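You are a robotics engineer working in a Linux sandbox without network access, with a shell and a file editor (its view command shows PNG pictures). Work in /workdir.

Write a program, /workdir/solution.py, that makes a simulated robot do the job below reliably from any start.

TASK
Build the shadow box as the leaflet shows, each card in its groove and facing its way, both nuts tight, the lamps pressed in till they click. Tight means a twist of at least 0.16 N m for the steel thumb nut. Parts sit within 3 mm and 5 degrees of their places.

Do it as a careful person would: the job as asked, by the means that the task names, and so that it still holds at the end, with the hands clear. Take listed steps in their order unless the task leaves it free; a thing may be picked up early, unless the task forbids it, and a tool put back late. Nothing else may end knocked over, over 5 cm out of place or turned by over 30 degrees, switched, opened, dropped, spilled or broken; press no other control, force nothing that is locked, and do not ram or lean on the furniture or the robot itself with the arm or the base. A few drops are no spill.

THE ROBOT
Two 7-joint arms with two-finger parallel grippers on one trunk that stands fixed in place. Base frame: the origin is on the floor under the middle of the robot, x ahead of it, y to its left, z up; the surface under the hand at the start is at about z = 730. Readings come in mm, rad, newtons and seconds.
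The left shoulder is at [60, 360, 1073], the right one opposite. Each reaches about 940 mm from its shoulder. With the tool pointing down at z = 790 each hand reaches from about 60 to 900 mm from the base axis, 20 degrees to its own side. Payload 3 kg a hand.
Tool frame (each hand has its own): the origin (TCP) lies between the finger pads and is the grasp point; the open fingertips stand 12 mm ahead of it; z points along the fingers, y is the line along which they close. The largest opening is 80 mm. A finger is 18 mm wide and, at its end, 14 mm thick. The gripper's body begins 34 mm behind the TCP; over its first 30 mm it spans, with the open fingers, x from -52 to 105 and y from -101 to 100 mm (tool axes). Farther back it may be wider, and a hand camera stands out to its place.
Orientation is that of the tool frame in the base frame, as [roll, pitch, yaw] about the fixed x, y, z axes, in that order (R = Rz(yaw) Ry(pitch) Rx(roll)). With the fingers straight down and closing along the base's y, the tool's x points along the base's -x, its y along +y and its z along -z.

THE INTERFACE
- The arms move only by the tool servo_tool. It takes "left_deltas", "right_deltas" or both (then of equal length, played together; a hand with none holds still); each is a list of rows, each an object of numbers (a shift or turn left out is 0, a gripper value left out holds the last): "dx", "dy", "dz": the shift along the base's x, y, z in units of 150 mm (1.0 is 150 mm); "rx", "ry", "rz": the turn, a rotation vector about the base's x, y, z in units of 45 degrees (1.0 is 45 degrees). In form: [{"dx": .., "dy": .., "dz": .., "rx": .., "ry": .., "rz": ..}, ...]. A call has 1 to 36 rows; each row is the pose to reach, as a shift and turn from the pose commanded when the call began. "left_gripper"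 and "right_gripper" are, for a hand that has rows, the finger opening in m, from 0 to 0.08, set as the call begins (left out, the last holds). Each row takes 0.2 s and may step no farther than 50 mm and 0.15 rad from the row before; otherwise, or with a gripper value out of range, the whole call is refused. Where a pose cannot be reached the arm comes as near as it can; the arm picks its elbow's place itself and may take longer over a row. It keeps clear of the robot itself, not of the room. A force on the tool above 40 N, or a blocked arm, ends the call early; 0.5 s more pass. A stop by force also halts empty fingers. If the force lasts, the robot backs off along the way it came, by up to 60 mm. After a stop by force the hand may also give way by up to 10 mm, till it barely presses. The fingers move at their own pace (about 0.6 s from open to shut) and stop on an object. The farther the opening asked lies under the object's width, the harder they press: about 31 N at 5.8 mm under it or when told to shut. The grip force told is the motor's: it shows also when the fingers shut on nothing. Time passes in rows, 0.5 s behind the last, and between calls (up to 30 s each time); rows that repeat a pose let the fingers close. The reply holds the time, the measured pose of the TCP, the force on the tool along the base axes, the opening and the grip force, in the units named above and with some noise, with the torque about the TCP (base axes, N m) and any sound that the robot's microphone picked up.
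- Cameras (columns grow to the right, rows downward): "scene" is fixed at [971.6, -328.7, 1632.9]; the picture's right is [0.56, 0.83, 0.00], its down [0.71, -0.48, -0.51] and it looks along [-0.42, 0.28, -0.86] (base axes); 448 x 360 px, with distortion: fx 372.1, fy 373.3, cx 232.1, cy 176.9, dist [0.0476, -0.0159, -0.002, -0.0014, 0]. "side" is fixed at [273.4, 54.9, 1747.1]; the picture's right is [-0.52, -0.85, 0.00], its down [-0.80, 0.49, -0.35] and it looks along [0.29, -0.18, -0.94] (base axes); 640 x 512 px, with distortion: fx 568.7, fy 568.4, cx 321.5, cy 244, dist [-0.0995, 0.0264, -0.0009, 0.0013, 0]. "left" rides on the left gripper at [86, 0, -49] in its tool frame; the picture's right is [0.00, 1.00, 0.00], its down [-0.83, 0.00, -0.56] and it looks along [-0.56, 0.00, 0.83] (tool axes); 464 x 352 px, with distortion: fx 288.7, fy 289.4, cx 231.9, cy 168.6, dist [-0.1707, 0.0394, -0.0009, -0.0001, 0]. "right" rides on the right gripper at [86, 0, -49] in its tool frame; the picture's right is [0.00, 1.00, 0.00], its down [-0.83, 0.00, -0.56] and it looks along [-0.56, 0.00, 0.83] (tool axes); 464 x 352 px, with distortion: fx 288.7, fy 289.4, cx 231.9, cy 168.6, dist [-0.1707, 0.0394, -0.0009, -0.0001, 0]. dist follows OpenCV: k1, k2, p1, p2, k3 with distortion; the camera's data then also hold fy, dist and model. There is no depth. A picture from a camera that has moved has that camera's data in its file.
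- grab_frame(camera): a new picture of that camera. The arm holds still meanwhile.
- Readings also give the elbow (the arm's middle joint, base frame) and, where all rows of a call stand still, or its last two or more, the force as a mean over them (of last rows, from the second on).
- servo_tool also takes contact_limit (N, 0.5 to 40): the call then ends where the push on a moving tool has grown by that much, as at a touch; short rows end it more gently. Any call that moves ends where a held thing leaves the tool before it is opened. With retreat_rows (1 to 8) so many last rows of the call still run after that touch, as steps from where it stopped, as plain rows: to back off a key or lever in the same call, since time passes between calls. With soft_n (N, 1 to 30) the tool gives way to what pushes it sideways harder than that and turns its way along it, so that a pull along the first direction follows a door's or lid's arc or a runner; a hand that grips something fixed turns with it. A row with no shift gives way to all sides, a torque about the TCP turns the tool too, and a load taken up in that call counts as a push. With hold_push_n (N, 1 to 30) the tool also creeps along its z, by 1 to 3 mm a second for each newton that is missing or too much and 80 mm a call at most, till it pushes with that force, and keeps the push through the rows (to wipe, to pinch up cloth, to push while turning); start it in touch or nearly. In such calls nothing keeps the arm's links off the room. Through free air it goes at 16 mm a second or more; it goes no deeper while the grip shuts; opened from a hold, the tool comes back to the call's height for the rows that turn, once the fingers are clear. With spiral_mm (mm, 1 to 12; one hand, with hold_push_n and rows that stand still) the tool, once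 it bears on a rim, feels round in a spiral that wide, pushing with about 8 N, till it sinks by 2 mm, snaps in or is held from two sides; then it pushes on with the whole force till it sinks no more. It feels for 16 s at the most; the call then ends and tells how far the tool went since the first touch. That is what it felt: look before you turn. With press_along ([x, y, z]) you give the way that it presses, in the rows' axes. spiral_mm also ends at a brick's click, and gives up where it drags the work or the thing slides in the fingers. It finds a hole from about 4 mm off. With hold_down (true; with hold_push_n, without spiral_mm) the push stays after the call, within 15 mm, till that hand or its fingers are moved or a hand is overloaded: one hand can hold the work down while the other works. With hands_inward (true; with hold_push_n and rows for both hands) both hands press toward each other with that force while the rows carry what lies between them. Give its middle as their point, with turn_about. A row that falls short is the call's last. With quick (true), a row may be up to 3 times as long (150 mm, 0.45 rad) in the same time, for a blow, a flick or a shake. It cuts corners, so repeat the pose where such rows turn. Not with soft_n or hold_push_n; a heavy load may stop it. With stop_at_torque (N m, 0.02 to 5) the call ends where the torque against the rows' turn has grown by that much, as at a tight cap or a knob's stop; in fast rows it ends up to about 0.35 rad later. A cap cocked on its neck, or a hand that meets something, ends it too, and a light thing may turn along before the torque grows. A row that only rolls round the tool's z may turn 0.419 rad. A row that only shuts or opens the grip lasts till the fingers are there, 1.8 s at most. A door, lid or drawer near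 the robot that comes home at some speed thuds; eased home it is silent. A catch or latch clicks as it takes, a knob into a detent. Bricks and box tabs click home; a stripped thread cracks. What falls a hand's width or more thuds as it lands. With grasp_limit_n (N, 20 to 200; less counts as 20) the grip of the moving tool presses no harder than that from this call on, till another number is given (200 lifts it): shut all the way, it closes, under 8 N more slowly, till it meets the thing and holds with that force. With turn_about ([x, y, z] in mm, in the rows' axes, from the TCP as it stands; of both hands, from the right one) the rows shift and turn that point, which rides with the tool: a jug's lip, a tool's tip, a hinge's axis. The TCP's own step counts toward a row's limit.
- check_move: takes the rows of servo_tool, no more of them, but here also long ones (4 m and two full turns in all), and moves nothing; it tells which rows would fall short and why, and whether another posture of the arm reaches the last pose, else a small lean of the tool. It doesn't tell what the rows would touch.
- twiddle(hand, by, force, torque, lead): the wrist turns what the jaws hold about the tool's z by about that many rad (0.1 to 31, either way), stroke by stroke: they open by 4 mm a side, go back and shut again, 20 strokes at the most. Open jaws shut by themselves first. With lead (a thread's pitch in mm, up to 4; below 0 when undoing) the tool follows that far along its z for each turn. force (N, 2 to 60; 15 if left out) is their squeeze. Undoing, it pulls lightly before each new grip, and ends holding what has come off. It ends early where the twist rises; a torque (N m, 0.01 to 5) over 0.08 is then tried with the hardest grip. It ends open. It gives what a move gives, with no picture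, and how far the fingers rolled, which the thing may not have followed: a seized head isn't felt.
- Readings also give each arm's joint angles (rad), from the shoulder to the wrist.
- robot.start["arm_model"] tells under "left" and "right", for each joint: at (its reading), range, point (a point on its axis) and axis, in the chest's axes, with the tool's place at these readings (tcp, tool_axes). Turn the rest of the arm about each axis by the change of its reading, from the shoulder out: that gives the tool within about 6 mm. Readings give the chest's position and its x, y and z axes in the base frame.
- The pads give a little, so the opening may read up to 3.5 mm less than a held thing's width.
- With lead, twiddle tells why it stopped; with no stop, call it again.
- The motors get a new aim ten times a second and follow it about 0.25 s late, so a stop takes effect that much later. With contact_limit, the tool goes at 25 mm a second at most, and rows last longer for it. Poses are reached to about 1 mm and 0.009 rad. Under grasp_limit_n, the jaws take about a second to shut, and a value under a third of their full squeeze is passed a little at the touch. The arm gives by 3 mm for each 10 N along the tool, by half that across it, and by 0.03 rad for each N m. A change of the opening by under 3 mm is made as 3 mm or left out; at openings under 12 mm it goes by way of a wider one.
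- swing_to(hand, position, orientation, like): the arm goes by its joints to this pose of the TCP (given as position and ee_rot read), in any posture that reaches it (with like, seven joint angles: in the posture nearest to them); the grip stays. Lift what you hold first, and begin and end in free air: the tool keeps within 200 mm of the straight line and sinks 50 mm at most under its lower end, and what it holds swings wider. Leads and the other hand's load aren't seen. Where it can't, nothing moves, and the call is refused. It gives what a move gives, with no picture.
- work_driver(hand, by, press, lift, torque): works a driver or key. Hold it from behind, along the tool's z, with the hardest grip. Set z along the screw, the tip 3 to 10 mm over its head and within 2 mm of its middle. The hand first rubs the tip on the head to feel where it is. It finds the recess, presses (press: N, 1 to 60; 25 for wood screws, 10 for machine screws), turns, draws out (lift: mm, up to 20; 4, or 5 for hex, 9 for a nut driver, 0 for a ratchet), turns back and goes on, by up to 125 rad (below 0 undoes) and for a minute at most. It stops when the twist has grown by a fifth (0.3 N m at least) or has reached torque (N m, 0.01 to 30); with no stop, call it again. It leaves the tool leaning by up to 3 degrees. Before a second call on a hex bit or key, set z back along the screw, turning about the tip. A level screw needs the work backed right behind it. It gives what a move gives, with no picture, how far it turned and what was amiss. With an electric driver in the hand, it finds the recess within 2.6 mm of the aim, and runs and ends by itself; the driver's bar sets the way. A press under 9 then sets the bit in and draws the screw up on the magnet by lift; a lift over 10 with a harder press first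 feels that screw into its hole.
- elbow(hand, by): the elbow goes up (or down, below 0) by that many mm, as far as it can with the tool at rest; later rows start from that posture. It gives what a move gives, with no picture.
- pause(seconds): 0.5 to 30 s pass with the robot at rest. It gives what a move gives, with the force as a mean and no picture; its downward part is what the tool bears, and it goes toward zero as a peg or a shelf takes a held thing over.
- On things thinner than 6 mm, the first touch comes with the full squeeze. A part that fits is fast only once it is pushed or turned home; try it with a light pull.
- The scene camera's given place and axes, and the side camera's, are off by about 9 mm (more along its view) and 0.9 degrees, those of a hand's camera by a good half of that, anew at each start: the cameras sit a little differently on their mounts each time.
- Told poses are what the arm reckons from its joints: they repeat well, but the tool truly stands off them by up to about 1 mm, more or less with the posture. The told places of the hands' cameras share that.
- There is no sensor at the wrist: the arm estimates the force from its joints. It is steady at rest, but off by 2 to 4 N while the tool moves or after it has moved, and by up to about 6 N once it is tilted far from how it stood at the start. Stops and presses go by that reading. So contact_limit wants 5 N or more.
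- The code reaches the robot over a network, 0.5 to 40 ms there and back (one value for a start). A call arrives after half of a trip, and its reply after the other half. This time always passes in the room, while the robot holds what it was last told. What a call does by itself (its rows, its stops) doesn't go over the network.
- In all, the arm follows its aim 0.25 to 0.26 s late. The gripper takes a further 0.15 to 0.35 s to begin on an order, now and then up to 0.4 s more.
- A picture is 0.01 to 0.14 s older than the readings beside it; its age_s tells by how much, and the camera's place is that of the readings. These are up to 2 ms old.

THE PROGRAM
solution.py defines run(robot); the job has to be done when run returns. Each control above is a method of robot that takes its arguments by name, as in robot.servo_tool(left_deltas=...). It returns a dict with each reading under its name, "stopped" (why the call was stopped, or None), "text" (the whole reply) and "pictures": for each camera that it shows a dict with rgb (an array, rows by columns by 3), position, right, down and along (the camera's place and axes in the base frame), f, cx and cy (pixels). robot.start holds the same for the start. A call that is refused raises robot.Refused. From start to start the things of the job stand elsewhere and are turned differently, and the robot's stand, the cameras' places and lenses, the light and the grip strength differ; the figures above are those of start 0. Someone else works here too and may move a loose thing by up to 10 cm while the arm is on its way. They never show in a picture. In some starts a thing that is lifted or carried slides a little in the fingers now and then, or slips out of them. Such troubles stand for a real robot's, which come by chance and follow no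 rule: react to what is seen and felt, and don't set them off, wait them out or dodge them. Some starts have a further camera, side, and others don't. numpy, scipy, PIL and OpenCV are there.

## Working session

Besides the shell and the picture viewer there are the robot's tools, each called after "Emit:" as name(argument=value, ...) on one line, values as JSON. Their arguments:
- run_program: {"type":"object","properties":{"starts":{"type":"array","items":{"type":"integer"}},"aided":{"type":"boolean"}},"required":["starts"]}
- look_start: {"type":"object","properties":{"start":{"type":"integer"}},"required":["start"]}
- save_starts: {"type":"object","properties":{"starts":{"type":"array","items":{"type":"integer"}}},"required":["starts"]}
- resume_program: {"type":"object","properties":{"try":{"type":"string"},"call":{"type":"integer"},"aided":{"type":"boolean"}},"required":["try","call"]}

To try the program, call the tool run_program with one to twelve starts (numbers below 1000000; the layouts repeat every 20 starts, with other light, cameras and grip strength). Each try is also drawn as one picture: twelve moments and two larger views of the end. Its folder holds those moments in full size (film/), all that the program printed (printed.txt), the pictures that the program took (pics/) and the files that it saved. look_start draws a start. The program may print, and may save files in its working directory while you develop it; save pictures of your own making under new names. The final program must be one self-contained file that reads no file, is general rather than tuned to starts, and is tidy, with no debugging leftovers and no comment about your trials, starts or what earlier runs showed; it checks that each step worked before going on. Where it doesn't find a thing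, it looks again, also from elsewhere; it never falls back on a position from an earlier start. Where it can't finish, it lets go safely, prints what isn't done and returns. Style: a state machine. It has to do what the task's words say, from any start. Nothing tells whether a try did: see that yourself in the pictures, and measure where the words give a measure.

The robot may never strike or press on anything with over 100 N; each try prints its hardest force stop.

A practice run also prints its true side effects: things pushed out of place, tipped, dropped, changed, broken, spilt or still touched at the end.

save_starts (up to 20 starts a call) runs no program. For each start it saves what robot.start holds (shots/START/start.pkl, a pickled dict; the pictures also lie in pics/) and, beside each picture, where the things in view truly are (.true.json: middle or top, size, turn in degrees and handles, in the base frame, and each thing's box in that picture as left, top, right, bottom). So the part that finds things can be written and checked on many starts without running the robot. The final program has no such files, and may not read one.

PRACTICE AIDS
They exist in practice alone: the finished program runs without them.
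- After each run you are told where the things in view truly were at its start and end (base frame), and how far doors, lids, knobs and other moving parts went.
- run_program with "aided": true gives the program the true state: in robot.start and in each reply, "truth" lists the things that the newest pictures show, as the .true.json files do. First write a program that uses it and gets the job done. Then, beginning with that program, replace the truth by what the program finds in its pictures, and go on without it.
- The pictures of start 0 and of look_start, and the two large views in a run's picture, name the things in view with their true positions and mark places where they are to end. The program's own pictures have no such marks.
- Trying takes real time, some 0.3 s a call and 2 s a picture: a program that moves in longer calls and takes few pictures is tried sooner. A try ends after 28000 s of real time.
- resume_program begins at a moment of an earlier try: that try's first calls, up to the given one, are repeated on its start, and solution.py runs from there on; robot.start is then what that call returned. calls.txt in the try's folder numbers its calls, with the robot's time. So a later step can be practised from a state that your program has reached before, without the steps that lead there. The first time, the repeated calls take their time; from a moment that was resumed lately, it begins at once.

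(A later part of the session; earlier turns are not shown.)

Emit:
run_program(starts=[260,261,262,263,264,265,266,267,268,269,270,271])

```text
start 260: the program ran to its end; ended at 1015 s after 378 calls; force stops 0; side effects: none; picture: runs/031_start260/film.png
truly, at the start (base frame, mm): clear pane middle [675.0, 160.0, 789.0], turned -90.0 degrees; white scene card middle [567.0, 160.0, 789.0], turned -90.0 degrees; red scene card middle [495.0, 160.0, 789.0], turned -90.0 degrees; green scene card middle [711.0, 160.0, 789.0], turned -90.0 degrees; teal scene card middle [603.0, 160.0, 789.0], turned -90.0 degrees; grey scene card middle [531.0, 160.0, 789.0], turned -90.0 degrees; gold scene card middle [639.0, 160.0, 789.0], turned -90.0 degrees; blue scene card middle [747.0, 160.0, 789.0], turned -90.0 degrees; shadow box lid middle [668.0, -305.0, 751.0], turned 5.0 degrees; steel thumb nut middle [508.0, -328.0, 745.0], turned -26.0 degrees; push-in lamp middle [747.0, -115.0, 750.0], turned 135.0 degrees; steel thumb nut middle [499.0, -65.0, 745.0], turned -123.0 degrees; push-in lamp middle [472.0, -270.0, 750.0], turned -122.0 degrees; shadow box case middle [638.0, -55.0, 803.0], turned -90.0 degrees; gift tray middle [617.0, -545.0, 742.0], turned -90.0 degrees
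truly, at the end (base frame, mm): clear pane middle [575.0, -56.0, 799.0], turned -90.0 degrees; white scene card middle [589.0, -55.0, 799.0], turned -90.0 degrees; red scene card middle [603.0, -55.0, 799.0], turned -90.0 degrees; green scene card middle [617.0, -56.0, 799.0], turned -90.0 degrees; teal scene card middle [631.0, -55.0, 799.0], turned -90.0 degrees; grey scene card middle [645.0, -55.0, 799.0], turned -90.0 degrees; gold scene card middle [659.0, -55.0, 799.0], turned -90.0 degrees; blue scene card middle [673.0, -55.0, 799.0], turned -90.0 degrees; shadow box lid middle [638.0, -56.0, 862.0], turned -90.0 degrees; steel thumb nut middle [637.0, 21.0, 862.0], turned 19.0 degrees; push-in lamp middle [693.0, -91.0, 856.0], turned 87.0 degrees; steel thumb nut middle [637.0, -132.0, 862.0], turned -86.0 degrees; push-in lamp middle [693.0, -21.0, 856.0], turned -69.0 degrees; folded green t-shirt middle [618.0, -568.0, 744.0], turned -91.0 degrees; gift tray middle [617.0, -545.0, 742.0], turned -90.0 degrees
The blue card is in place.
The gold card is in place.
The grey card is in place.
The teal card is in place.
The green card is in place.
The red card is in place.
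The white card is in place.
The pane is in place.
The lid is in place.
The right nut is in place.
The left nut is in place.
The left lamp is in place.
The right lamp is in place.
The shadow box is built.

start 261: the program ran to its end; ended at 975 s after 367 calls; force stops 0; side effects: none; picture: runs/031_start261/film.png
truly, at the start (base frame, mm): clear pane middle [525.0, 160.0, 789.0], turned -90.0 degrees; white scene card middle [417.0, 160.0, 789.0], turned -90.0 degrees; red scene card middle [345.0, 160.0, 789.0], turned -90.0 degrees; green scene card middle [561.0, 160.0, 789.0], turned -90.0 degrees; teal scene card middle [453.0, 160.0, 789.0], turned -90.0 degrees; grey scene card middle [381.0, 160.0, 789.0], turned -90.0 degrees; gold scene card middle [489.0, 160.0, 789.0], turned -90.0 degrees; blue scene card middle [597.0, 160.0, 789.0], turned -90.0 degrees; shadow box lid middle [548.0, -270.0, 751.0], turned -90.0 degrees; steel thumb nut middle [324.0, -285.0, 745.0], turned -98.0 degrees; push-in lamp middle [369.0, -158.0, 750.0], turned -9.0 degrees; steel thumb nut middle [379.0, -59.0, 745.0], turned 3.0 degrees; push-in lamp middle [367.0, -302.0, 750.0], turned -24.0 degrees; orange peg stamp middle [654.0, -412.0, 758.0], turned -90.0 degrees; shadow box leaflet middle [756.0, -55.0, 872.0], turned -90.0 degrees; green peg stamp middle [654.0, -465.0, 758.0], turned -90.0 degrees
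truly, at the end (base frame, mm): clear pane middle [425.0, -54.0, 799.0], turned -90.0 degrees; white scene card middle [438.0, -55.0, 799.0], turned -90.0 degrees; red scene card middle [453.0, -55.0, 799.0], turned -90.0 degrees; green scene card middle [467.0, -54.0, 799.0], turned -90.0 degrees; teal scene card middle [481.0, -55.0, 799.0], turned -90.0 degrees; grey scene card middle [495.0, -55.0, 799.0], turned -90.0 degrees; gold scene card middle [509.0, -55.0, 799.0], turned -90.0 degrees; blue scene card middle [523.0, -55.0, 799.0], turned -90.0 degrees; shadow box lid middle [489.0, -54.0, 862.0], turned -90.0 degrees; steel thumb nut middle [487.0, 22.0, 862.0], turned -3.0 degrees; push-in lamp middle [544.0, -19.0, 856.0], turned -25.0 degrees; steel thumb nut middle [487.0, -131.0, 862.0], turned 100.0 degrees; push-in lamp middle [544.0, -89.0, 856.0], turned -60.0 degrees; folded green t-shirt middle [468.0, -568.0, 744.0], turned -91.0 degrees; gift tray middle [467.0, -545.0, 742.0], turned -90.0 degrees; purple peg stamp middle [654.0, -518.0, 758.0], turned -90.0 degrees
The blue card is in place.
The gold card is in place.
The grey card is in place.
The teal card is in place.
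The green card is in place.
The red card is in place.
The white card is in place.
The pane is in place.
The lid is in place.
The right nut is in place.
The left nut is in place.
The left lamp is in place.
The right lamp is in place.
The shadow box is built.

start 262: the program ran to its end; ended at 974 s after 375 calls; force stops 0; side effects: none; picture: runs/031_start262/film.png
truly, at the start (base frame, mm): clear pane middle [475.0, 210.0, 789.0], turned -90.0 degrees; white scene card middle [367.0, 210.0, 789.0], turned -90.0 degrees; red scene card middle [295.0, 210.0, 789.0], turned -90.0 degrees; green scene card middle [511.0, 210.0, 789.0], turned -90.0 degrees; teal scene card middle [403.0, 210.0, 789.0], turned -90.0 degrees; grey scene card middle [331.0, 210.0, 789.0], turned -90.0 degrees; gold scene card middle [439.0, 210.0, 789.0], turned -90.0 degrees; blue scene card middle [547.0, 210.0, 789.0], turned -90.0 degrees; shadow box lid middle [498.0, -220.0, 751.0], turned -90.0 degrees; steel thumb nut middle [274.0, -210.0, 745.0], turned 167.0 degrees; push-in lamp middle [283.0, -290.0, 750.0], turned -139.0 degrees; steel thumb nut middle [268.0, 63.0, 745.0], turned 30.0 degrees; push-in lamp middle [355.0, -266.0, 750.0], turned 134.0 degrees; shadow box case middle [438.0, -5.0, 803.0], turned -90.0 degrees; shadow box leaflet middle [706.0, -5.0, 872.0], turned -90.0 degrees; orange peg stamp middle [604.0, -362.0, 758.0], turned -90.0 degrees
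truly, at the end (base frame, mm): clear pane middle [376.0, -4.0, 799.0], turned -91.0 degrees; white scene card middle [389.0, -4.0, 799.0], turned -91.0 degrees; red scene card middle [404.0, -4.0, 799.0], turned -91.0 degrees; green scene card middle [417.0, -5.0, 799.0], turned -91.0 degrees; teal scene card middle [432.0, -4.0, 799.0], turned -91.0 degrees; grey scene card middle [446.0, -5.0, 799.0], turned -91.0 degrees; gold scene card middle [460.0, -6.0, 799.0], turned -91.0 degrees; blue scene card middle [474.0, -6.0, 799.0], turned -91.0 degrees; shadow box lid middle [438.0, -5.0, 862.0], turned -90.0 degrees; steel thumb nut middle [438.0, 72.0, 862.0], turned -141.0 degrees; push-in lamp middle [493.0, -40.0, 856.0], turned -78.0 degrees; steel thumb nut middle [437.0, -81.0, 862.0], turned -113.0 degrees; push-in lamp middle [493.0, 30.0, 856.0], turned -74.0 degrees; folded green t-shirt middle [417.0, -518.0, 744.0], turned -91.0 degrees; gift tray middle [417.0, -495.0, 742.0], turned -90.0 degrees; red peg stamp middle [604.0, -521.0, 758.0], turned -90.0 degrees
The blue card is in place.
The gold card is in place.
The grey card is in place.
The teal card is in place.
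The green card is in place.
The red card is in place.
The white card is in place.
The pane is in place.
The lid is in place.
The right nut is in place.
take_part: the fingers stand 0.0 mm apart on a thing of 25 mm
The left nut is in place.
The left lamp is in place.
The right lamp is in place.
The shadow box is built.

start 263: the program ran to its end; ended at 960 s after 379 calls; force stops 0; side effects: none; picture: runs/031_start263/film.png
truly, at the start (base frame, mm): clear pane middle [575.0, 160.0, 789.0], turned -90.0 degrees; white scene card middle [467.0, 160.0, 789.0], turned -90.0 degrees; red scene card middle [395.0, 160.0, 789.0], turned -90.0 degrees; green scene card middle [611.0, 160.0, 789.0], turned -90.0 degrees; teal scene card middle [503.0, 160.0, 789.0], turned -90.0 degrees; grey scene card middle [431.0, 160.0, 789.0], turned -90.0 degrees; gold scene card middle [539.0, 160.0, 789.0], turned -90.0 degrees; blue scene card middle [647.0, 160.0, 789.0], turned -90.0 degrees; shadow box lid middle [598.0, -270.0, 751.0], turned -90.0 degrees; steel thumb nut middle [369.0, -213.0, 745.0], turned 142.0 degrees; push-in lamp middle [485.0, -299.0, 750.0], turned -15.0 degrees; steel thumb nut middle [379.0, -99.0, 745.0], turned -11.0 degrees; push-in lamp middle [471.0, -336.0, 750.0], turned 100.0 degrees; shadow box case middle [538.0, -55.0, 803.0], turned -90.0 degrees; orange peg stamp middle [704.0, -412.0, 758.0], turned -90.0 degrees; shadow box leaflet middle [806.0, -55.0, 872.0], turned -90.0 degrees
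truly, at the end (base frame, mm): clear pane middle [475.0, -53.0, 799.0], turned -90.0 degrees; white scene card middle [489.0, -55.0, 799.0], turned -91.0 degrees; red scene card middle [504.0, -55.0, 799.0], turned -90.0 degrees; green scene card middle [518.0, -55.0, 799.0], turned -90.0 degrees; teal scene card middle [532.0, -54.0, 799.0], turned -91.0 degrees; grey scene card middle [545.0, -54.0, 799.0], turned -90.0 degrees; gold scene card middle [559.0, -54.0, 799.0], turned -90.0 degrees; blue scene card middle [573.0, -55.0, 799.0], turned -90.0 degrees; shadow box lid middle [537.0, -55.0, 862.0], turned -90.0 degrees; steel thumb nut middle [537.0, -131.0, 862.0], turned 118.0 degrees; push-in lamp middle [592.0, -90.0, 856.0], turned -70.0 degrees; steel thumb nut middle [538.0, 22.0, 862.0], turned 11.0 degrees; push-in lamp middle [593.0, -20.0, 856.0], turned -70.0 degrees; folded green t-shirt middle [518.0, -568.0, 744.0], turned -91.0 degrees; gift tray middle [517.0, -545.0, 742.0], turned -90.0 degrees; purple peg stamp middle [704.0, -518.0, 758.0], turned -90.0 degrees
The blue card is in place.
The gold card is in place.
take_card: the right arm stopped: stopped in row 3 (right hand): the held thing left the tool; the commanded pose is now the measured one
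The grey card is in place.
The teal card is in place.
The green card is in place.
The red card is in place.
The white card is in place.
The pane is in place.
The lid is in place.
The right nut is in place.
The left nut is in place.
The left lamp is in place.
The right lamp is in place.
The shadow box is built.

start 264: the program ran to its end; ended at 964 s after 364 calls; force stops 0; side effects: none; picture: runs/031_start264/film.png
truly, at the start (base frame, mm): clear pane middle [575.0, 210.0, 789.0], turned -90.0 degrees; white scene card middle [467.0, 210.0, 789.0], turned -90.0 degrees; red scene card middle [395.0, 210.0, 789.0], turned -90.0 degrees; green scene card middle [611.0, 210.0, 789.0], turned -90.0 degrees; teal scene card middle [503.0, 210.0, 789.0], turned -90.0 degrees; grey scene card middle [431.0, 210.0, 789.0], turned -90.0 degrees; gold scene card middle [539.0, 210.0, 789.0], turned -90.0 degrees; blue scene card middle [647.0, 210.0, 789.0], turned -90.0 degrees; shadow box lid middle [598.0, -220.0, 751.0], turned -90.0 degrees; steel thumb nut middle [414.0, -45.0, 745.0], turned 57.0 degrees; push-in lamp middle [437.0, 4.0, 750.0], turned 88.0 degrees; steel thumb nut middle [489.0, -191.0, 745.0], turned -130.0 degrees; push-in lamp middle [369.0, -261.0, 750.0], turned 129.0 degrees; shadow box case middle [538.0, -5.0, 803.0], turned -90.0 degrees; shadow box project board middle [627.0, -5.0, 749.0], turned -90.0 degrees; shadow box leaflet middle [806.0, -5.0, 872.0], turned -90.0 degrees
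truly, at the end (base frame, mm): clear pane middle [475.0, -6.0, 799.0], turned -90.0 degrees; white scene card middle [489.0, -6.0, 799.0], turned -89.0 degrees; red scene card middle [503.0, -5.0, 799.0], turned -89.0 degrees; green scene card middle [517.0, -5.0, 799.0], turned -89.0 degrees; teal scene card middle [531.0, -5.0, 799.0], turned -90.0 degrees; grey scene card middle [546.0, -4.0, 799.0], turned -89.0 degrees; gold scene card middle [560.0, -5.0, 799.0], turned -89.0 degrees; blue scene card middle [574.0, -4.0, 799.0], turned -89.0 degrees; shadow box lid middle [539.0, -6.0, 862.0], turned -90.0 degrees; steel thumb nut middle [538.0, -81.0, 862.0], turned 140.0 degrees; push-in lamp middle [593.0, 30.0, 856.0], turned -77.0 degrees; steel thumb nut middle [536.0, 72.0, 862.0], turned 163.0 degrees; push-in lamp middle [594.0, -40.0, 856.0], turned -71.0 degrees; folded green t-shirt middle [517.0, -518.0, 744.0], turned -91.0 degrees; gift tray middle [517.0, -495.0, 742.0], turned -90.0 degrees; red peg stamp middle [704.0, -521.0, 758.0], turned -90.0 degrees
The blue card is in place.
The gold card is in place.
The grey card is in place.
The teal card is in place.
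The green card is in place.
The red card is in place.
The white card is in place.
The pane is in place.
The lid is in place.
The right nut is in place.
The left nut is in place.
The left lamp is in place.
The right lamp is in place.
The shadow box is built.

start 265: the program ran to its end; ended at 1024 s after 701 calls; force stops 0; side effects: none; picture: runs/031_start265/film.png
truly, at the start (base frame, mm): clear pane middle [575.0, 260.0, 789.0], turned -90.0 degrees; white scene card middle [467.0, 260.0, 789.0], turned -90.0 degrees; red scene card middle [395.0, 260.0, 789.0], turned -90.0 degrees; green scene card middle [611.0, 260.0, 789.0], turned -90.0 degrees; teal scene card middle [503.0, 260.0, 789.0], turned -90.0 degrees; grey scene card middle [431.0, 260.0, 789.0], turned -90.0 degrees; gold scene card middle [539.0, 260.0, 789.0], turned -90.0 degrees; blue scene card middle [647.0, 260.0, 789.0], turned -90.0 degrees; shadow box lid middle [598.0, -170.0, 751.0], turned -90.0 degrees; steel thumb nut middle [407.0, -56.0, 745.0], turned 66.0 degrees; push-in lamp middle [683.0, 1.0, 750.0], turned 31.0 degrees; steel thumb nut middle [368.0, -159.0, 745.0], turned -46.0 degrees; push-in lamp middle [470.0, -95.0, 750.0], turned -18.0 degrees; shadow box case middle [538.0, 45.0, 803.0], turned -90.0 degrees; shadow box leaflet middle [806.0, 45.0, 872.0], turned -90.0 degrees; orange peg stamp middle [704.0, -312.0, 758.0], turned -90.0 degrees
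truly, at the end (base frame, mm): clear pane middle [580.0, 262.0, 789.0], turned -90.0 degrees; white scene card middle [472.0, 263.0, 789.0], turned -90.0 degrees; red scene card middle [401.0, 256.0, 789.0], turned -90.0 degrees; green scene card middle [520.0, 47.0, 799.0], turned -91.0 degrees; teal scene card middle [534.0, 47.0, 799.0], turned -90.0 degrees; grey scene card middle [548.0, 47.0, 799.0], turned -90.0 degrees; gold scene card middle [562.0, 47.0, 799.0], turned -90.0 degrees; blue scene card middle [576.0, 47.0, 799.0], turned -90.0 degrees; shadow box lid middle [596.0, -169.0, 751.0], turned -90.0 degrees; steel thumb nut middle [409.0, -52.0, 745.0], turned 66.0 degrees; push-in lamp middle [690.0, -162.0, 750.0], turned 90.0 degrees; steel thumb nut middle [370.0, -155.0, 745.0], turned -47.0 degrees; push-in lamp middle [472.0, -93.0, 750.0], turned -109.0 degrees; folded green t-shirt middle [517.0, -468.0, 744.0], turned -91.0 degrees; gift tray middle [517.0, -445.0, 742.0], turned -90.0 degrees; blue peg stamp middle [704.0, -524.0, 758.0], turned -90.0 degrees
The blue card is in place.
The gold card is in place.
The grey card is in place.
The teal card is in place.
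The green card is in place.
insert_card: what is held does not go down to its place
take_card: the card is not in its slot
take_card: the card is not in its slot
take_card: the card is not in its slot
insert_card: what is held does not go down to its place
insert_card: what is held does not go down to its place
take_card: the card is not in its slot
insert_card: what is held does not go down to its place
check_card: the red card shows neither in its groove nor in its slot
check_card: the red card shows neither in its groove nor in its slot
Not done: red card, white card, pane, lid, right nut, left nut, left lamp, right lamp

start 266: the program ran to its end; ended at 995 s after 386 calls; force stops 0; side effects: none; picture: runs/031_start266/film.png
truly, at the start (base frame, mm): clear pane middle [525.0, 210.0, 789.0], turned -90.0 degrees; white scene card middle [417.0, 210.0, 789.0], turned -90.0 degrees; red scene card middle [345.0, 210.0, 789.0], turned -90.0 degrees; green scene card middle [561.0, 210.0, 789.0], turned -90.0 degrees; teal scene card middle [453.0, 210.0, 789.0], turned -90.0 degrees; grey scene card middle [381.0, 210.0, 789.0], turned -90.0 degrees; gold scene card middle [489.0, 210.0, 789.0], turned -90.0 degrees; blue scene card middle [597.0, 210.0, 789.0], turned -90.0 degrees; shadow box lid middle [548.0, -220.0, 751.0], turned -90.0 degrees; steel thumb nut middle [346.0, -220.0, 745.0], turned -21.0 degrees; push-in lamp middle [380.0, 52.0, 750.0], turned -137.0 degrees; steel thumb nut middle [605.0, -106.0, 745.0], turned 63.0 degrees; push-in lamp middle [428.0, -227.0, 750.0], turned 134.0 degrees; orange peg stamp middle [654.0, -362.0, 758.0], turned -90.0 degrees; green peg stamp middle [654.0, -415.0, 758.0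], turned -90.0 degrees; shadow box leaflet middle [756.0, -5.0, 872.0], turned -90.0 degrees
truly, at the end (base frame, mm): clear pane middle [425.0, -5.0, 799.0], turned -90.0 degrees; white scene card middle [439.0, -5.0, 799.0], turned -90.0 degrees; red scene card middle [453.0, -5.0, 799.0], turned -90.0 degrees; green scene card middle [467.0, -5.0, 799.0], turned -90.0 degrees; teal scene card middle [481.0, -5.0, 799.0], turned -90.0 degrees; grey scene card middle [496.0, -5.0, 799.0], turned -90.0 degrees; gold scene card middle [509.0, -4.0, 799.0], turned -90.0 degrees; blue scene card middle [523.0, -5.0, 799.0], turned -90.0 degrees; shadow box lid middle [489.0, -4.0, 862.0], turned -90.0 degrees; steel thumb nut middle [488.0, -82.0, 862.0], turned 81.0 degrees; push-in lamp middle [544.0, -40.0, 856.0], turned -63.0 degrees; steel thumb nut middle [488.0, 71.0, 862.0], turned 141.0 degrees; push-in lamp middle [544.0, 30.0, 856.0], turned -65.0 degrees; folded green t-shirt middle [468.0, -518.0, 744.0], turned -91.0 degrees; gift tray middle [467.0, -495.0, 742.0], turned -90.0 degrees; red peg stamp middle [654.0, -521.0, 758.0], turned -90.0 degrees
The blue card is in place.
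The gold card is in place.
The grey card is in place.
The teal card is in place.
The green card is in place.
The red card is in place.
The white card is in place.
The pane is in place.
The lid is in place.
The right nut is in place.
The left nut is in place.
The left lamp is in place.
take_part: the fingers stand 0.0 mm apart on a thing of 22 mm
The right lamp is in place.
The shadow box is built.

start 267: the program ran to its end; ended at 3382 s after 411 calls; force stops 0; side effects: none; picture: runs/031_start267/film.png
truly, at the start (base frame, mm): clear pane middle [575.0, 210.0, 789.0], turned -90.0 degrees; white scene card middle [467.0, 210.0, 789.0], turned -90.0 degrees; red scene card middle [395.0, 210.0, 789.0], turned -90.0 degrees; green scene card middle [611.0, 210.0, 789.0], turned -90.0 degrees; teal scene card middle [503.0, 210.0, 789.0], turned -90.0 degrees; grey scene card middle [431.0, 210.0, 789.0], turned -90.0 degrees; gold scene card middle [539.0, 210.0, 789.0], turned -90.0 degrees; blue scene card middle [647.0, 210.0, 789.0], turned -90.0 degrees; shadow box lid middle [598.0, -220.0, 751.0], turned -90.0 degrees; steel thumb nut middle [420.0, 25.0, 745.0], turned 174.0 degrees; push-in lamp middle [425.0, -193.0, 750.0], turned -106.0 degrees; steel thumb nut middle [387.0, -257.0, 745.0], turned 58.0 degrees; push-in lamp middle [384.0, -206.0, 750.0], turned -113.0 degrees; shadow box case middle [538.0, -5.0, 803.0], turned -90.0 degrees; shadow box project board middle [627.0, -5.0, 749.0], turned -90.0 degrees; shadow box leaflet middle [806.0, -5.0, 872.0], turned -90.0 degrees
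truly, at the end (base frame, mm): clear pane middle [474.0, -6.0, 799.0], turned -90.0 degrees; white scene card middle [488.0, -6.0, 799.0], turned -90.0 degrees; red scene card middle [502.0, -6.0, 799.0], turned -90.0 degrees; green scene card middle [516.0, -7.0, 799.0], turned -90.0 degrees; teal scene card middle [530.0, -7.0, 799.0], turned -90.0 degrees; grey scene card middle [544.0, -6.0, 799.0], turned -90.0 degrees; gold scene card middle [558.0, -7.0, 799.0], turned -90.0 degrees; blue scene card middle [572.0, -7.0, 799.0], turned -90.0 degrees; shadow box lid middle [537.0, -5.0, 862.0], turned -90.0 degrees; steel thumb nut middle [536.0, -82.0, 862.0], turned -129.0 degrees; push-in lamp middle [425.0, -193.0, 750.0], turned -29.0 degrees; steel thumb nut middle [387.0, -257.0, 745.0], turned 58.0 degrees; push-in lamp middle [384.0, -207.0, 750.0], turned -144.0 degrees; folded green t-shirt middle [518.0, -518.0, 744.0], turned -91.0 degrees; gift tray middle [517.0, -495.0, 742.0], turned -90.0 degrees; red peg stamp middle [704.0, -521.0, 758.0], turned -90.0 degrees
The blue card is in place.
The gold card is in place.
The grey card is in place.
The teal card is in place.
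The green card is in place.
The red card is in place.
The white card is in place.
The pane is in place.
The lid is in place.
take_part: the right arm stopped: stopped in row 4 (right hand): the held thing left the tool; the commanded pose is now the measured one
tighten_nut: the nut does not get tight: None
tighten_nut: the nut does not get tight: None
tighten_nut: the nut does not get tight: None
tighten_nut: the nut does not get tight: None
tighten_nut: the nut does not get tight: None
tighten_nut: the nut does not get tight: None
tighten_nut: the nut does not get tight: None
tighten_nut: the nut does not get tight: None
tighten_nut: the nut does not get tight: None
Not done: right nut, left nut, left lamp, right lamp

start 268: the program ran to its end; ended at 1086 s after 437 calls; force stops 0; side effects: none; picture: runs/031_start268/film.png
truly, at the start (base frame, mm): clear pane middle [475.0, 310.0, 789.0], turned -90.0 degrees; white scene card middle [367.0, 310.0, 789.0], turned -90.0 degrees; red scene card middle [295.0, 310.0, 789.0], turned -90.0 degrees; green scene card middle [511.0, 310.0, 789.0], turned -90.0 degrees; teal scene card middle [403.0, 310.0, 789.0], turned -90.0 degrees; grey scene card middle [331.0, 310.0, 789.0], turned -90.0 degrees; gold scene card middle [439.0, 310.0, 789.0], turned -90.0 degrees; blue scene card middle [547.0, 310.0, 789.0], turned -90.0 degrees; shadow box lid middle [498.0, -120.0, 751.0], turned -90.0 degrees; steel thumb nut middle [331.0, -9.0, 745.0], turned 174.0 degrees; steel thumb nut middle [280.0, 99.0, 745.0], turned -169.0 degrees; push-in lamp middle [300.0, -166.0, 750.0], turned 102.0 degrees; shadow box leaflet middle [706.0, 95.0, 872.0], turned -90.0 degrees; shadow box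 case middle [438.0, 95.0, 803.0], turned -90.0 degrees; shadow box project board middle [527.0, 95.0, 749.0], turned -90.0 degrees; orange peg stamp middle [604.0, -262.0, 758.0], turned -90.0 degrees
truly, at the end (base frame, mm): clear pane middle [375.0, 95.0, 799.0], turned -90.0 degrees; white scene card middle [389.0, 97.0, 799.0], turned -90.0 degrees; red scene card middle [403.0, 95.0, 799.0], turned -90.0 degrees; green scene card middle [417.0, 96.0, 799.0], turned -90.0 degrees; teal scene card middle [431.0, 96.0, 799.0], turned -90.0 degrees; grey scene card middle [445.0, 95.0, 799.0], turned -90.0 degrees; gold scene card middle [459.0, 95.0, 799.0], turned -90.0 degrees; blue scene card middle [473.0, 95.0, 799.0], turned -90.0 degrees; shadow box lid middle [438.0, 95.0, 862.0], turned -90.0 degrees; steel thumb nut middle [437.0, 19.0, 862.0], turned -66.0 degrees; push-in lamp middle [493.0, 60.0, 856.0], turned -58.0 degrees; steel thumb nut middle [438.0, 172.0, 862.0], turned -35.0 degrees; push-in lamp middle [493.0, 130.0, 856.0], turned -84.0 degrees; folded green t-shirt middle [418.0, -418.0, 744.0], turned -91.0 degrees; yellow peg stamp middle [604.0, -527.0, 758.0], turned -90.0 degrees; blue peg stamp middle [604.0, -474.0, 758.0], turned -90.0 degrees
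take_card: the left arm stopped: stopped in row 3 (left hand): the held thing left the tool; the commanded pose is now the measured one
The blue card is in place.
The gold card is in place.
The grey card is in place.
The teal card is in place.
The green card is in place.
The red card is in place.
The white card is in place.
The pane is in place.
The lid is in place.
take_part: the fingers stand 0.0 mm apart on a thing of 25 mm
The right nut is in place.
The left nut is in place.
The left lamp is in place.
The right lamp is in place.
The shadow box is built.

start 269: the program ran to its end; ended at 951 s after 357 calls; force stops 0; side effects: none; picture: runs/031_start269/film.png
truly, at the start (base frame, mm): clear pane middle [575.0, 260.0, 789.0], turned -90.0 degrees; white scene card middle [467.0, 260.0, 789.0], turned -90.0 degrees; red scene card middle [395.0, 260.0, 789.0], turned -90.0 degrees; green scene card middle [611.0, 260.0, 789.0], turned -90.0 degrees; teal scene card middle [503.0, 260.0, 789.0], turned -90.0 degrees; grey scene card middle [431.0, 260.0, 789.0], turned -90.0 degrees; gold scene card middle [539.0, 260.0, 789.0], turned -90.0 degrees; blue scene card middle [647.0, 260.0, 789.0], turned -90.0 degrees; shadow box lid middle [580.0, -194.0, 751.0], turned -4.0 degrees; steel thumb nut middle [425.0, -75.0, 745.0], turned -9.0 degrees; push-in lamp middle [369.0, 139.0, 750.0], turned -78.0 degrees; steel thumb nut middle [601.0, -76.0, 745.0], turned 52.0 degrees; push-in lamp middle [380.0, -94.0, 750.0], turned -119.0 degrees; shadow box case middle [538.0, 45.0, 803.0], turned -90.0 degrees; shadow box project board middle [627.0, 45.0, 749.0], turned -90.0 degrees
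truly, at the end (base frame, mm): clear pane middle [476.0, 44.0, 799.0], turned -90.0 degrees; white scene card middle [489.0, 45.0, 799.0], turned -90.0 degrees; red scene card middle [503.0, 46.0, 799.0], turned -90.0 degrees; green scene card middle [517.0, 45.0, 799.0], turned -90.0 degrees; teal scene card middle [532.0, 46.0, 799.0], turned -90.0 degrees; grey scene card middle [546.0, 46.0, 799.0], turned -90.0 degrees; gold scene card middle [560.0, 46.0, 799.0], turned -90.0 degrees; blue scene card middle [574.0, 46.0, 799.0], turned -90.0 degrees; shadow box lid middle [538.0, 46.0, 862.0], turned -89.0 degrees; steel thumb nut middle [538.0, -31.0, 862.0], turned 38.0 degrees; push-in lamp middle [593.0, 81.0, 856.0], turned -52.0 degrees; steel thumb nut middle [537.0, 122.0, 862.0], turned 148.0 degrees; push-in lamp middle [594.0, 11.0, 856.0], turned -73.0 degrees; folded green t-shirt middle [517.0, -468.0, 744.0], turned -91.0 degrees; gift tray middle [517.0, -445.0, 742.0], turned -90.0 degrees; blue peg stamp middle [704.0, -524.0, 758.0], turned -90.0 degrees
The blue card is in place.
The gold card is in place.
The grey card is in place.
The teal card is in place.
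The green card is in place.
The red card is in place.
The white card is in place.
The pane is in place.
The lid is in place.
The right nut is in place.
The left nut is in place.
The left lamp is in place.
The right lamp is in place.
The shadow box is built.

start 270: the program ran to its end; ended at 281 s after 209 calls; force stops 0; side effects: none; picture: runs/031_start270/film.png
truly, at the start (base frame, mm): clear pane middle [525.0, 160.0, 789.0], turned -90.0 degrees; white scene card middle [417.0, 160.0, 789.0], turned -90.0 degrees; red scene card middle [345.0, 160.0, 789.0], turned -90.0 degrees; green scene card middle [561.0, 160.0, 789.0], turned -90.0 degrees; teal scene card middle [453.0, 160.0, 789.0], turned -90.0 degrees; grey scene card middle [381.0, 160.0, 789.0], turned -90.0 degrees; gold scene card middle [489.0, 160.0, 789.0], turned -90.0 degrees; blue scene card middle [597.0, 160.0, 789.0], turned -90.0 degrees; shadow box lid middle [545.0, -287.0, 751.0], turned 97.0 degrees; steel thumb nut middle [378.0, -139.0, 745.0], turned 111.0 degrees; push-in lamp middle [416.0, -241.0, 750.0], turned 110.0 degrees; steel thumb nut middle [433.0, -170.0, 745.0], turned 152.0 degrees; push-in lamp middle [353.0, -34.0, 750.0], turned -154.0 degrees; shadow box case middle [488.0, -55.0, 803.0], turned -90.0 degrees; shadow box leaflet middle [756.0, -55.0, 872.0], turned -90.0 degrees; shadow box project board middle [577.0, -55.0, 749.0], turned -90.0 degrees
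truly, at the end (base frame, mm): clear pane middle [525.0, 160.0, 789.0], turned -90.0 degrees; white scene card middle [417.0, 160.0, 789.0], turned -90.0 degrees; red scene card middle [345.0, 160.0, 789.0], turned -90.0 degrees; green scene card middle [561.0, 160.0, 789.0], turned -90.0 degrees; teal scene card middle [453.0, 160.0, 789.0], turned -90.0 degrees; grey scene card middle [381.0, 160.0, 789.0], turned -90.0 degrees; gold scene card middle [510.0, -51.0, 865.0], turned -91.0 degrees; blue scene card middle [523.0, -54.0, 799.0], turned -90.0 degrees; shadow box lid middle [545.0, -287.0, 751.0], turned 97.0 degrees; steel thumb nut middle [378.0, -139.0, 745.0], turned 111.0 degrees; push-in lamp middle [417.0, -241.0, 750.0], turned 20.0 degrees; steel thumb nut middle [433.0, -170.0, 745.0], turned 152.0 degrees; push-in lamp middle [354.0, -36.0, 750.0], turned -65.0 degrees; folded green t-shirt middle [468.0, -568.0, 744.0], turned -91.0 degrees; gift tray middle [467.0, -545.0, 742.0], turned -90.0 degrees; purple peg stamp middle [654.0, -518.0, 758.0], turned -90.0 degrees
The blue card is in place.
insert_card: the right arm stopped: stopped in row 9 (right hand): the held thing left the tool; the commanded pose is now the measured one
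check_card: the gold card shows neither in its groove nor in its slot
check_card: the gold card shows neither in its groove nor in its slot
check_card: the gold card shows neither in its groove nor in its slot
check_card: the gold card shows neither in its groove nor in its slot
check_card: the gold card shows neither in its groove nor in its slot
check_card: the gold card shows neither in its groove nor in its slot
check_card: the gold card shows neither in its groove nor in its slot
check_card: the gold card shows neither in its groove nor in its slot
check_card: the gold card shows neither in its groove nor in its slot
Not done: gold card, grey card, teal card, green card, red card, white card, pane, lid, right nut, left nut, left lamp, right lamp

start 271: the program ran to its end; ended at 1014 s after 402 calls; force stops 0; side effects: none; picture: runs/031_start271/film.png
truly, at the start (base frame, mm): clear pane middle [525.0, 110.0, 789.0], turned -90.0 degrees; white scene card middle [417.0, 110.0, 789.0], turned -90.0 degrees; red scene card middle [345.0, 110.0, 789.0], turned -90.0 degrees; green scene card middle [561.0, 110.0, 789.0], turned -90.0 degrees; teal scene card middle [453.0, 110.0, 789.0], turned -90.0 degrees; grey scene card middle [381.0, 110.0, 789.0], turned -90.0 degrees; gold scene card middle [489.0, 110.0, 789.0], turned -90.0 degrees; blue scene card middle [597.0, 110.0, 789.0], turned -90.0 degrees; shadow box lid middle [548.0, -320.0, 751.0], turned -90.0 degrees; steel thumb nut middle [619.0, -158.0, 745.0], turned 79.0 degrees; push-in lamp middle [327.0, -300.0, 750.0], turned -87.0 degrees; steel thumb nut middle [371.0, -22.0, 745.0], turned -178.0 degrees; push-in lamp middle [424.0, -293.0, 750.0], turned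 175.0 degrees; shadow box case middle [488.0, -105.0, 803.0], turned -90.0 degrees; shadow box leaflet middle [756.0, -105.0, 872.0], turned -90.0 degrees; shadow box project board middle [577.0, -105.0, 749.0], turned -90.0 degrees
truly, at the end (base frame, mm): clear pane middle [425.0, -104.0, 799.0], turned -90.0 degrees; white scene card middle [439.0, -105.0, 799.0], turned -90.0 degrees; red scene card middle [453.0, -104.0, 799.0], turned -90.0 degrees; green scene card middle [467.0, -105.0, 799.0], turned -90.0 degrees; teal scene card middle [481.0, -105.0, 799.0], turned -90.0 degrees; grey scene card middle [495.0, -106.0, 799.0], turned -90.0 degrees; gold scene card middle [509.0, -106.0, 799.0], turned -90.0 degrees; blue scene card middle [524.0, -105.0, 799.0], turned -90.0 degrees; shadow box lid middle [488.0, -104.0, 862.0], turned -90.0 degrees; steel thumb nut middle [487.0, -28.0, 862.0], turned 42.0 degrees; push-in lamp middle [543.0, -69.0, 856.0], turned -54.0 degrees; steel thumb nut middle [487.0, -181.0, 862.0], turned 158.0 degrees; push-in lamp middle [543.0, -139.0, 856.0], turned -72.0 degrees; gift tray middle [467.0, -595.0, 742.0], turned -90.0 degrees; folded green t-shirt middle [468.0, -618.0, 744.0], turned -91.0 degrees; green peg stamp middle [654.0, -515.0, 758.0], turned -90.0 degrees
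The blue card is in place.
The gold card is in place.
The grey card is in place.
The teal card is in place.
The green card is in place.
The red card is in place.
The white card is in place.
The pane is in place.
The lid is in place.
The right nut is in place.
The left nut is in place.
The left lamp is in place.
The right lamp is in place.
The shadow box is built.
```

```bash
cd /workdir; ls runs/031_start267 | head; sed -n 1,3p runs/031_start267/calls.txt | cut -c1-300; grep -n twiddle runs/031_start267/calls.txt | head -2 | cut -c1-300; n=$(grep -n twiddle runs/031_start267/calls.txt | head -1 | cut -d: -f1); sed -n "$((n-32)),$((n+16))p" runs/031_start267/calls.txt | cut -c1-200; cat dev/pics.py dev/off.py
```

```text
calls.txt
film
film.png
pics
printed.txt
solution.py
1 3.1 s servo_tool
2 5.1 s servo_tool
3 9.0 s servo_tool
269:269 500.2 s twiddle
270:270 561.7 s twiddle
237 377.8 s servo_tool
238 381.1 s servo_tool
239 381.1 s grab_frame
240 383.8 s servo_tool
241 383.9 s grab_frame
242 389.8 s servo_tool
243 391.5 s servo_tool
244 393.4 s servo_tool
245 394.6 s servo_tool
246 396.0 s servo_tool
247 397.7 s servo_tool
248 401.9 s servo_tool
249 401.9 s grab_frame
250 404.0 s servo_tool
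251 404.0 s grab_frame
252 407.6 s servo_tool
253 407.6 s grab_frame
254 410.3 s servo_tool
255 410.3 s grab_frame
256 413.0 s servo_tool
257 413.0 s grab_frame
258 416.3 s servo_tool
259 416.4 s grab_frame
260 419.6 s servo_tool
261 421.3 s servo_tool
262 423.0 s servo_tool
263 424.1 s servo_tool
264 426.2 s servo_tool
265 429.8 s servo_tool
266 432.3 s servo_tool
267 434.0 s servo_tool
268 435.0 s servo_tool
269 500.2 s twiddle
270 561.7 s twiddle
271 622.5 s twiddle
272 683.2 s twiddle
273 743.9 s twiddle
274 744.8 s servo_tool
275 750.6 s servo_tool
276 752.2 s servo_tool
277 755.5 s servo_tool
278 756.7 s servo_tool
279 757.4 s servo_tool
280 759.1 s servo_tool
281 760.6 s servo_tool
282 762.4 s servo_tool
283 764.3 s servo_tool
284 827.7 s twiddle
285 828.4 s servo_tool
# pics.py RUN cols scale name...
import sys,cv2,numpy as np,glob
sys.path.insert(0,'dev'); from show import sheet,bright
run=glob.glob(f'runs/{sys.argv[1]}*')[0]; sc=float(sys.argv[3]); ims=[]
for n in sys.argv[4:]:
    f=glob.glob(f'{run}/pics/{int(n):03d}_*.png')[0]
    im=cv2.resize(bright(cv2.imread(f)[:,:,::-1]),None,fx=sc,fy=sc,interpolation=cv2.INTER_CUBIC)
    cv2.putText(im,f.split('/')[-1],(4,14),0,0.5,(255,255,0),1); ims.append(im)
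sheet(ims,int(sys.argv[2]),'tmp/a.png')
import sys,json,glob,cv2,numpy as np
sys.path.insert(0,'/workdir')
exec(''.join(open(f).read() for f in sorted(glob.glob('/workdir/src/*.py'))))
np.set_printoptions(precision=1,suppress=True,linewidth=170)
def pics(run):
    out={}
    for f in sorted(glob.glob(glob.glob(f'/workdir/runs/{run}*')[0]+'/pics/*.png')):
        n,cam=f.split('/')[-1][:-4].split('_')
        if int(n)==0: continue
        d=json.load(open(f[:-4]+'.json')); d['rgb']=cv2.imread(f)[:,:,::-1].copy(); d['cam']=cam; out[int(n)]=d
    return out
```

View /workdir/runs/031_start267/film.png

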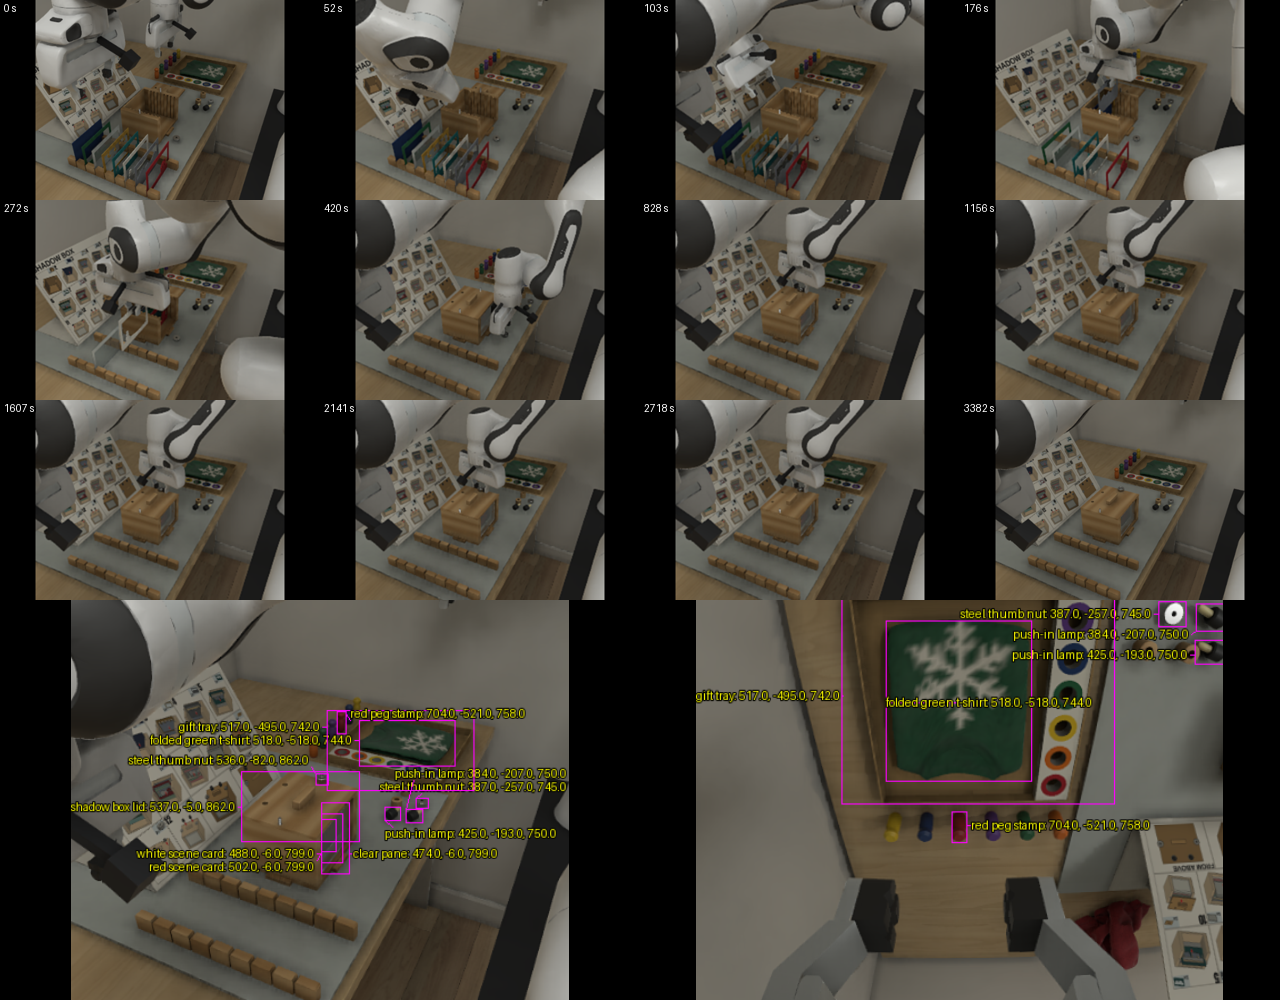

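```bash
cd /workdir; for d in runs/031_*; do echo "$d $(stat -c %y $d/solution.py | cut -c12-19) $(stat -c %y $d/film.png | cut -c12-19)"; done; for d in runs/029_* runs/030_* runs/027_* runs/028_*; do echo "$d $(stat -c %y $d/solution.py | cut -c12-19) $(stat -c %y $d/film.png | cut -c12-19)"; done; grep -h -A5 "tighten_nut \[" runs/030_*/states.txt runs/029_*/states.txt | cut -c1-150; sed -n 284,300p runs/031_start267/calls.txt | tr '\n' ';'
```

```text
runs/031_start260 07:01:31 00:00:00
runs/031_start261 07:01:31 00:00:00
runs/031_start262 07:02:06 00:00:00
runs/031_start263 07:02:08 00:00:00
runs/031_start264 07:01:46 00:00:00
runs/031_start265 07:01:46 00:00:00
runs/031_start266 07:01:31 00:00:00
runs/031_start267 07:01:31 00:00:00
runs/031_start268 07:02:05 00:00:00
runs/031_start269 07:01:48 00:00:00
runs/031_start270 07:02:08 00:00:00
runs/031_start271 07:01:45 00:00:00
runs/029_start201 04:48:26 00:00:00
runs/030_start408 05:33:00 00:00:00
runs/027_start201 04:26:49 00:00:00
runs/028_start411 04:33:02 00:00:00
547 t701 real1124 tighten_nut ['right nut']
      548 twidd r t764.7 [437.1, 17.6, 875.5] w35.7 F[0.3, -0.5, 1.1]  
      549 twidd r t828.4 [437.6, 17.9, 872.8] w35.7 F[0.1, -1.3, 1.2]  
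      550 twidd r t864.2 [437.3, 17.7, 872.3] w36.0 F[0.2, -2.7, 0.3]  the twist at the wrist rose to the torque asked for
      551 servo r t865.1 [437.2, 17.1, 924.9] w36.0 F[0.9, -2.9, -2.1]  
      552 servo r t867.4 [436.1, 17.6, 903.9] w0.0 F[1.4, -1.3, 1.2]  
--
579 t933 real1788 tighten_nut ['left nut']
      580 twidd r t999.9 [437.4, 172.1, 873.8] w38.1 F[1.8, -1.3, 1.5]  
      581 twidd r t1066.0 [437.3, 172.0, 871.0] w38.1 F[0.9, -3.0, -0.3]  
      582 servo r t1066.7 [437.0, 172.0, 873.4] w38.1 F[2.0, -2.8, -2.1]  
      583 twidd r t1111.0 [437.4, 171.2, 873.6] w37.7 F[-0.2, -1.5, -0.6]  the twist at the wrist rose to the torque asked for
      584 servo r t1111.9 [437.2, 171.0, 924.5] w37.7 F[0.0, -2.7, 0.9]  
--
292 t488 real1021 tighten_nut ['right nut']
      293 servo r t488.2 [483.1, -125.7, 873.2] w37.4 F[-0.3, 1.5, 0.2]  
      294 twidd r t556.2 [486.6, -131.2, 869.8] w37.7 F[-0.7, 0.8, 0.9]  
      295 servo r t556.9 [486.4, -131.1, 873.5] w37.7 F[-0.5, -0.7, 0.4]  
      296 twidd r t620.9 [486.7, -132.2, 871.5] w35.7 F[-0.4, 1.8, 0.6]  
      297 servo r t621.6 [486.7, -132.1, 872.6] w35.7 F[0.1, 2.0, 0.3]  
--
327 t720 real1786 tighten_nut ['left nut']
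      328 twidd r t787.9 [486.8, 21.0, 876.0] w35.7 F[-2.0, 2.1, 0.6]  
      329 twidd r t851.3 [487.5, 21.4, 874.4] w35.7 F[-0.5, 1.2, 1.3]  
      330 twidd r t886.5 [488.3, 21.3, 874.2] w35.7 F[-0.5, 1.8, 0.7]  the twist at the wrist rose to the torque asked for
      331 servo r t887.4 [487.8, 21.3, 924.1] w35.7 F[0.6, 1.5, 0.3]  
      332 servo r t889.9 [487.5, 24.0, 903.1] w0.0 F[0.8, 2.8, 0.4]  
284 827.7 s twiddle;285 828.4 s servo_tool;286 889.9 s twiddle;287 951.0 s twiddle;288 1012.2 s twiddle;289 1073.0 s twiddle;290 1074.0 s servo_tool;291 1079.7 s servo_tool;292 1081.2 s servo_tool;293 1084.4 s servo_tool;294 1085.6 s servo_tool;295 1086.5 s servo_tool;296 1088.2 s servo_tool;297 1089.7 s servo_tool;298 1091.4 s servo_tool;299 1093.2 s servo_tool;300 1156.1 s twiddle;
```

```bash
cd /workdir; python3 - <<'E'
import cv2,glob,numpy as np,sys
sys.path.insert(0,'dev'); from show import sheet,bright
f=sorted(glob.glob('runs/031_start270/pics/*.png')); print([x.split('/')[-1] for x in f][-30:])
g=sorted(glob.glob('runs/031_start265/pics/*.png')); print([x.split('/')[-1][:5] for x in g])
print(sorted(glob.glob('runs/031_start270/film/*'))[-4:])
E
sed -n 84,104p runs/031_start270/calls.txt | tr '\n' ';'
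```

```text
['171_right.png', '173_right.png', '176_right.png', '178_right.png', '180_right.png', '182_right.png', '186_left.png', '188_left.png', '190_left.png', '192_left.png', '194_left.png', '196_left.png', '200_right.png', '202_right.png', '204_right.png', '206_right.png', '208_right.png', '210_right.png', '214_left.png', '216_left.png', '218_left.png', '220_left.png', '222_left.png', '224_left.png', '228_right.png', '230_right.png', '232_right.png', '234_right.png', '236_right.png', '238_right.png']
['000_l', '000_r', '000_s', '000_s', '005_l', '008_l', '010_l', '013_l', '015_l', '017_l', '020_l', '022_l', '024_l', '028_l', '031_l', '033_l', '036_l', '038_l', '041_l', '043_l', '047_r', '050_r', '052_r', '055_r', '057_r', '059_r', '062_r', '065_r', '068_r', '070_r', '073_r', '076_r', '078_r', '081_r', '083_r', '085_r', '089_r', '091_r', '094_r', '096_r', '098_r', '101_r', '103_r', '105_r', '108_r', '110_r', '113_r', '157_r', '159_r', '161_r', '164_r', '166_r', '169_r', '172_r', '174_r', '176_r', '178_r', '181_r', '183_r', '185_r', '187_r', '189_r', '204_l', '206_l', '208_l', '222_l', '224_l', '226_l', '239_l', '241_l', '243_l', '256_l', '259_l', '261_l', '275_l', '277_l', '279_l', '283_r', '285_r', '287_r', '354_r', '356_r', '358_r', '360_r', '362_r', '364_r', '366_r', '369_r', '371_r', '373_r', '375_r', '377_r', '379_r', '381_r', '384_l', '386_l', '388_l', '391_l', '393_l', '395_l', '398_r', '400_r', '402_r', '404_r', '406_r', '408_r', '410_r', '412_r', '416_l', '418_l', '420_l', '422_l', '424_l', '426_l', '429_r', '431_r', '433_r', '435_r', '437_r', '440_r', '442_r', '444_r', '447_l', '449_l', '451_l', '453_l', '455_l', '457_l', '460_r', '462_r', '465_r', '467_r', '469_r', '471_r', '473_r', '475_r', '534_l', '536_l', '538_l', '540_l', '542_l', '544_l', '548_r', '550_r',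 '552_r', '554_r', '556_r', '558_r', '560_r', '562_r', '621_l', '623_l', '625_l', '627_l', '629_l', '631_l', '634_r', '637_r', '639_r', '641_r', '643_r', '645_r', '647_r', '649_r', '652_l', '654_l', '656_l', '658_l', '660_l', '662_l', '665_r', '667_r', '669_r', '671_r', '674_r', '676_r', '678_r', '680_r', '732_l', '734_l', '736_l', '738_l', '740_l', '742_l', '746_r', '748_r', '750_r', '752_r', '754_r', '756_r']
['runs/031_start270/film/08_177s.png', 'runs/031_start270/film/09_209s.png', 'runs/031_start270/film/10_250s.png', 'runs/031_start270/film/11_281s.png']
84 126.6 s servo_tool;85 126.7 s grab_frame;86 129.8 s servo_tool;87 131.5 s servo_tool;88 133.3 s servo_tool;89 134.4 s servo_tool;90 135.5 s servo_tool;91 137.8 s servo_tool;92 139.5 s servo_tool;93 142.2 s servo_tool;94 142.3 s grab_frame;95 143.6 s servo_tool;96 143.6 s grab_frame;97 144.8 s servo_tool;98 144.8 s grab_frame;99 146.8 s servo_tool;100 146.8 s grab_frame;101 148.1 s servo_tool;102 148.1 s grab_frame;103 149.3 s servo_tool;104 149.3 s grab_frame;
```

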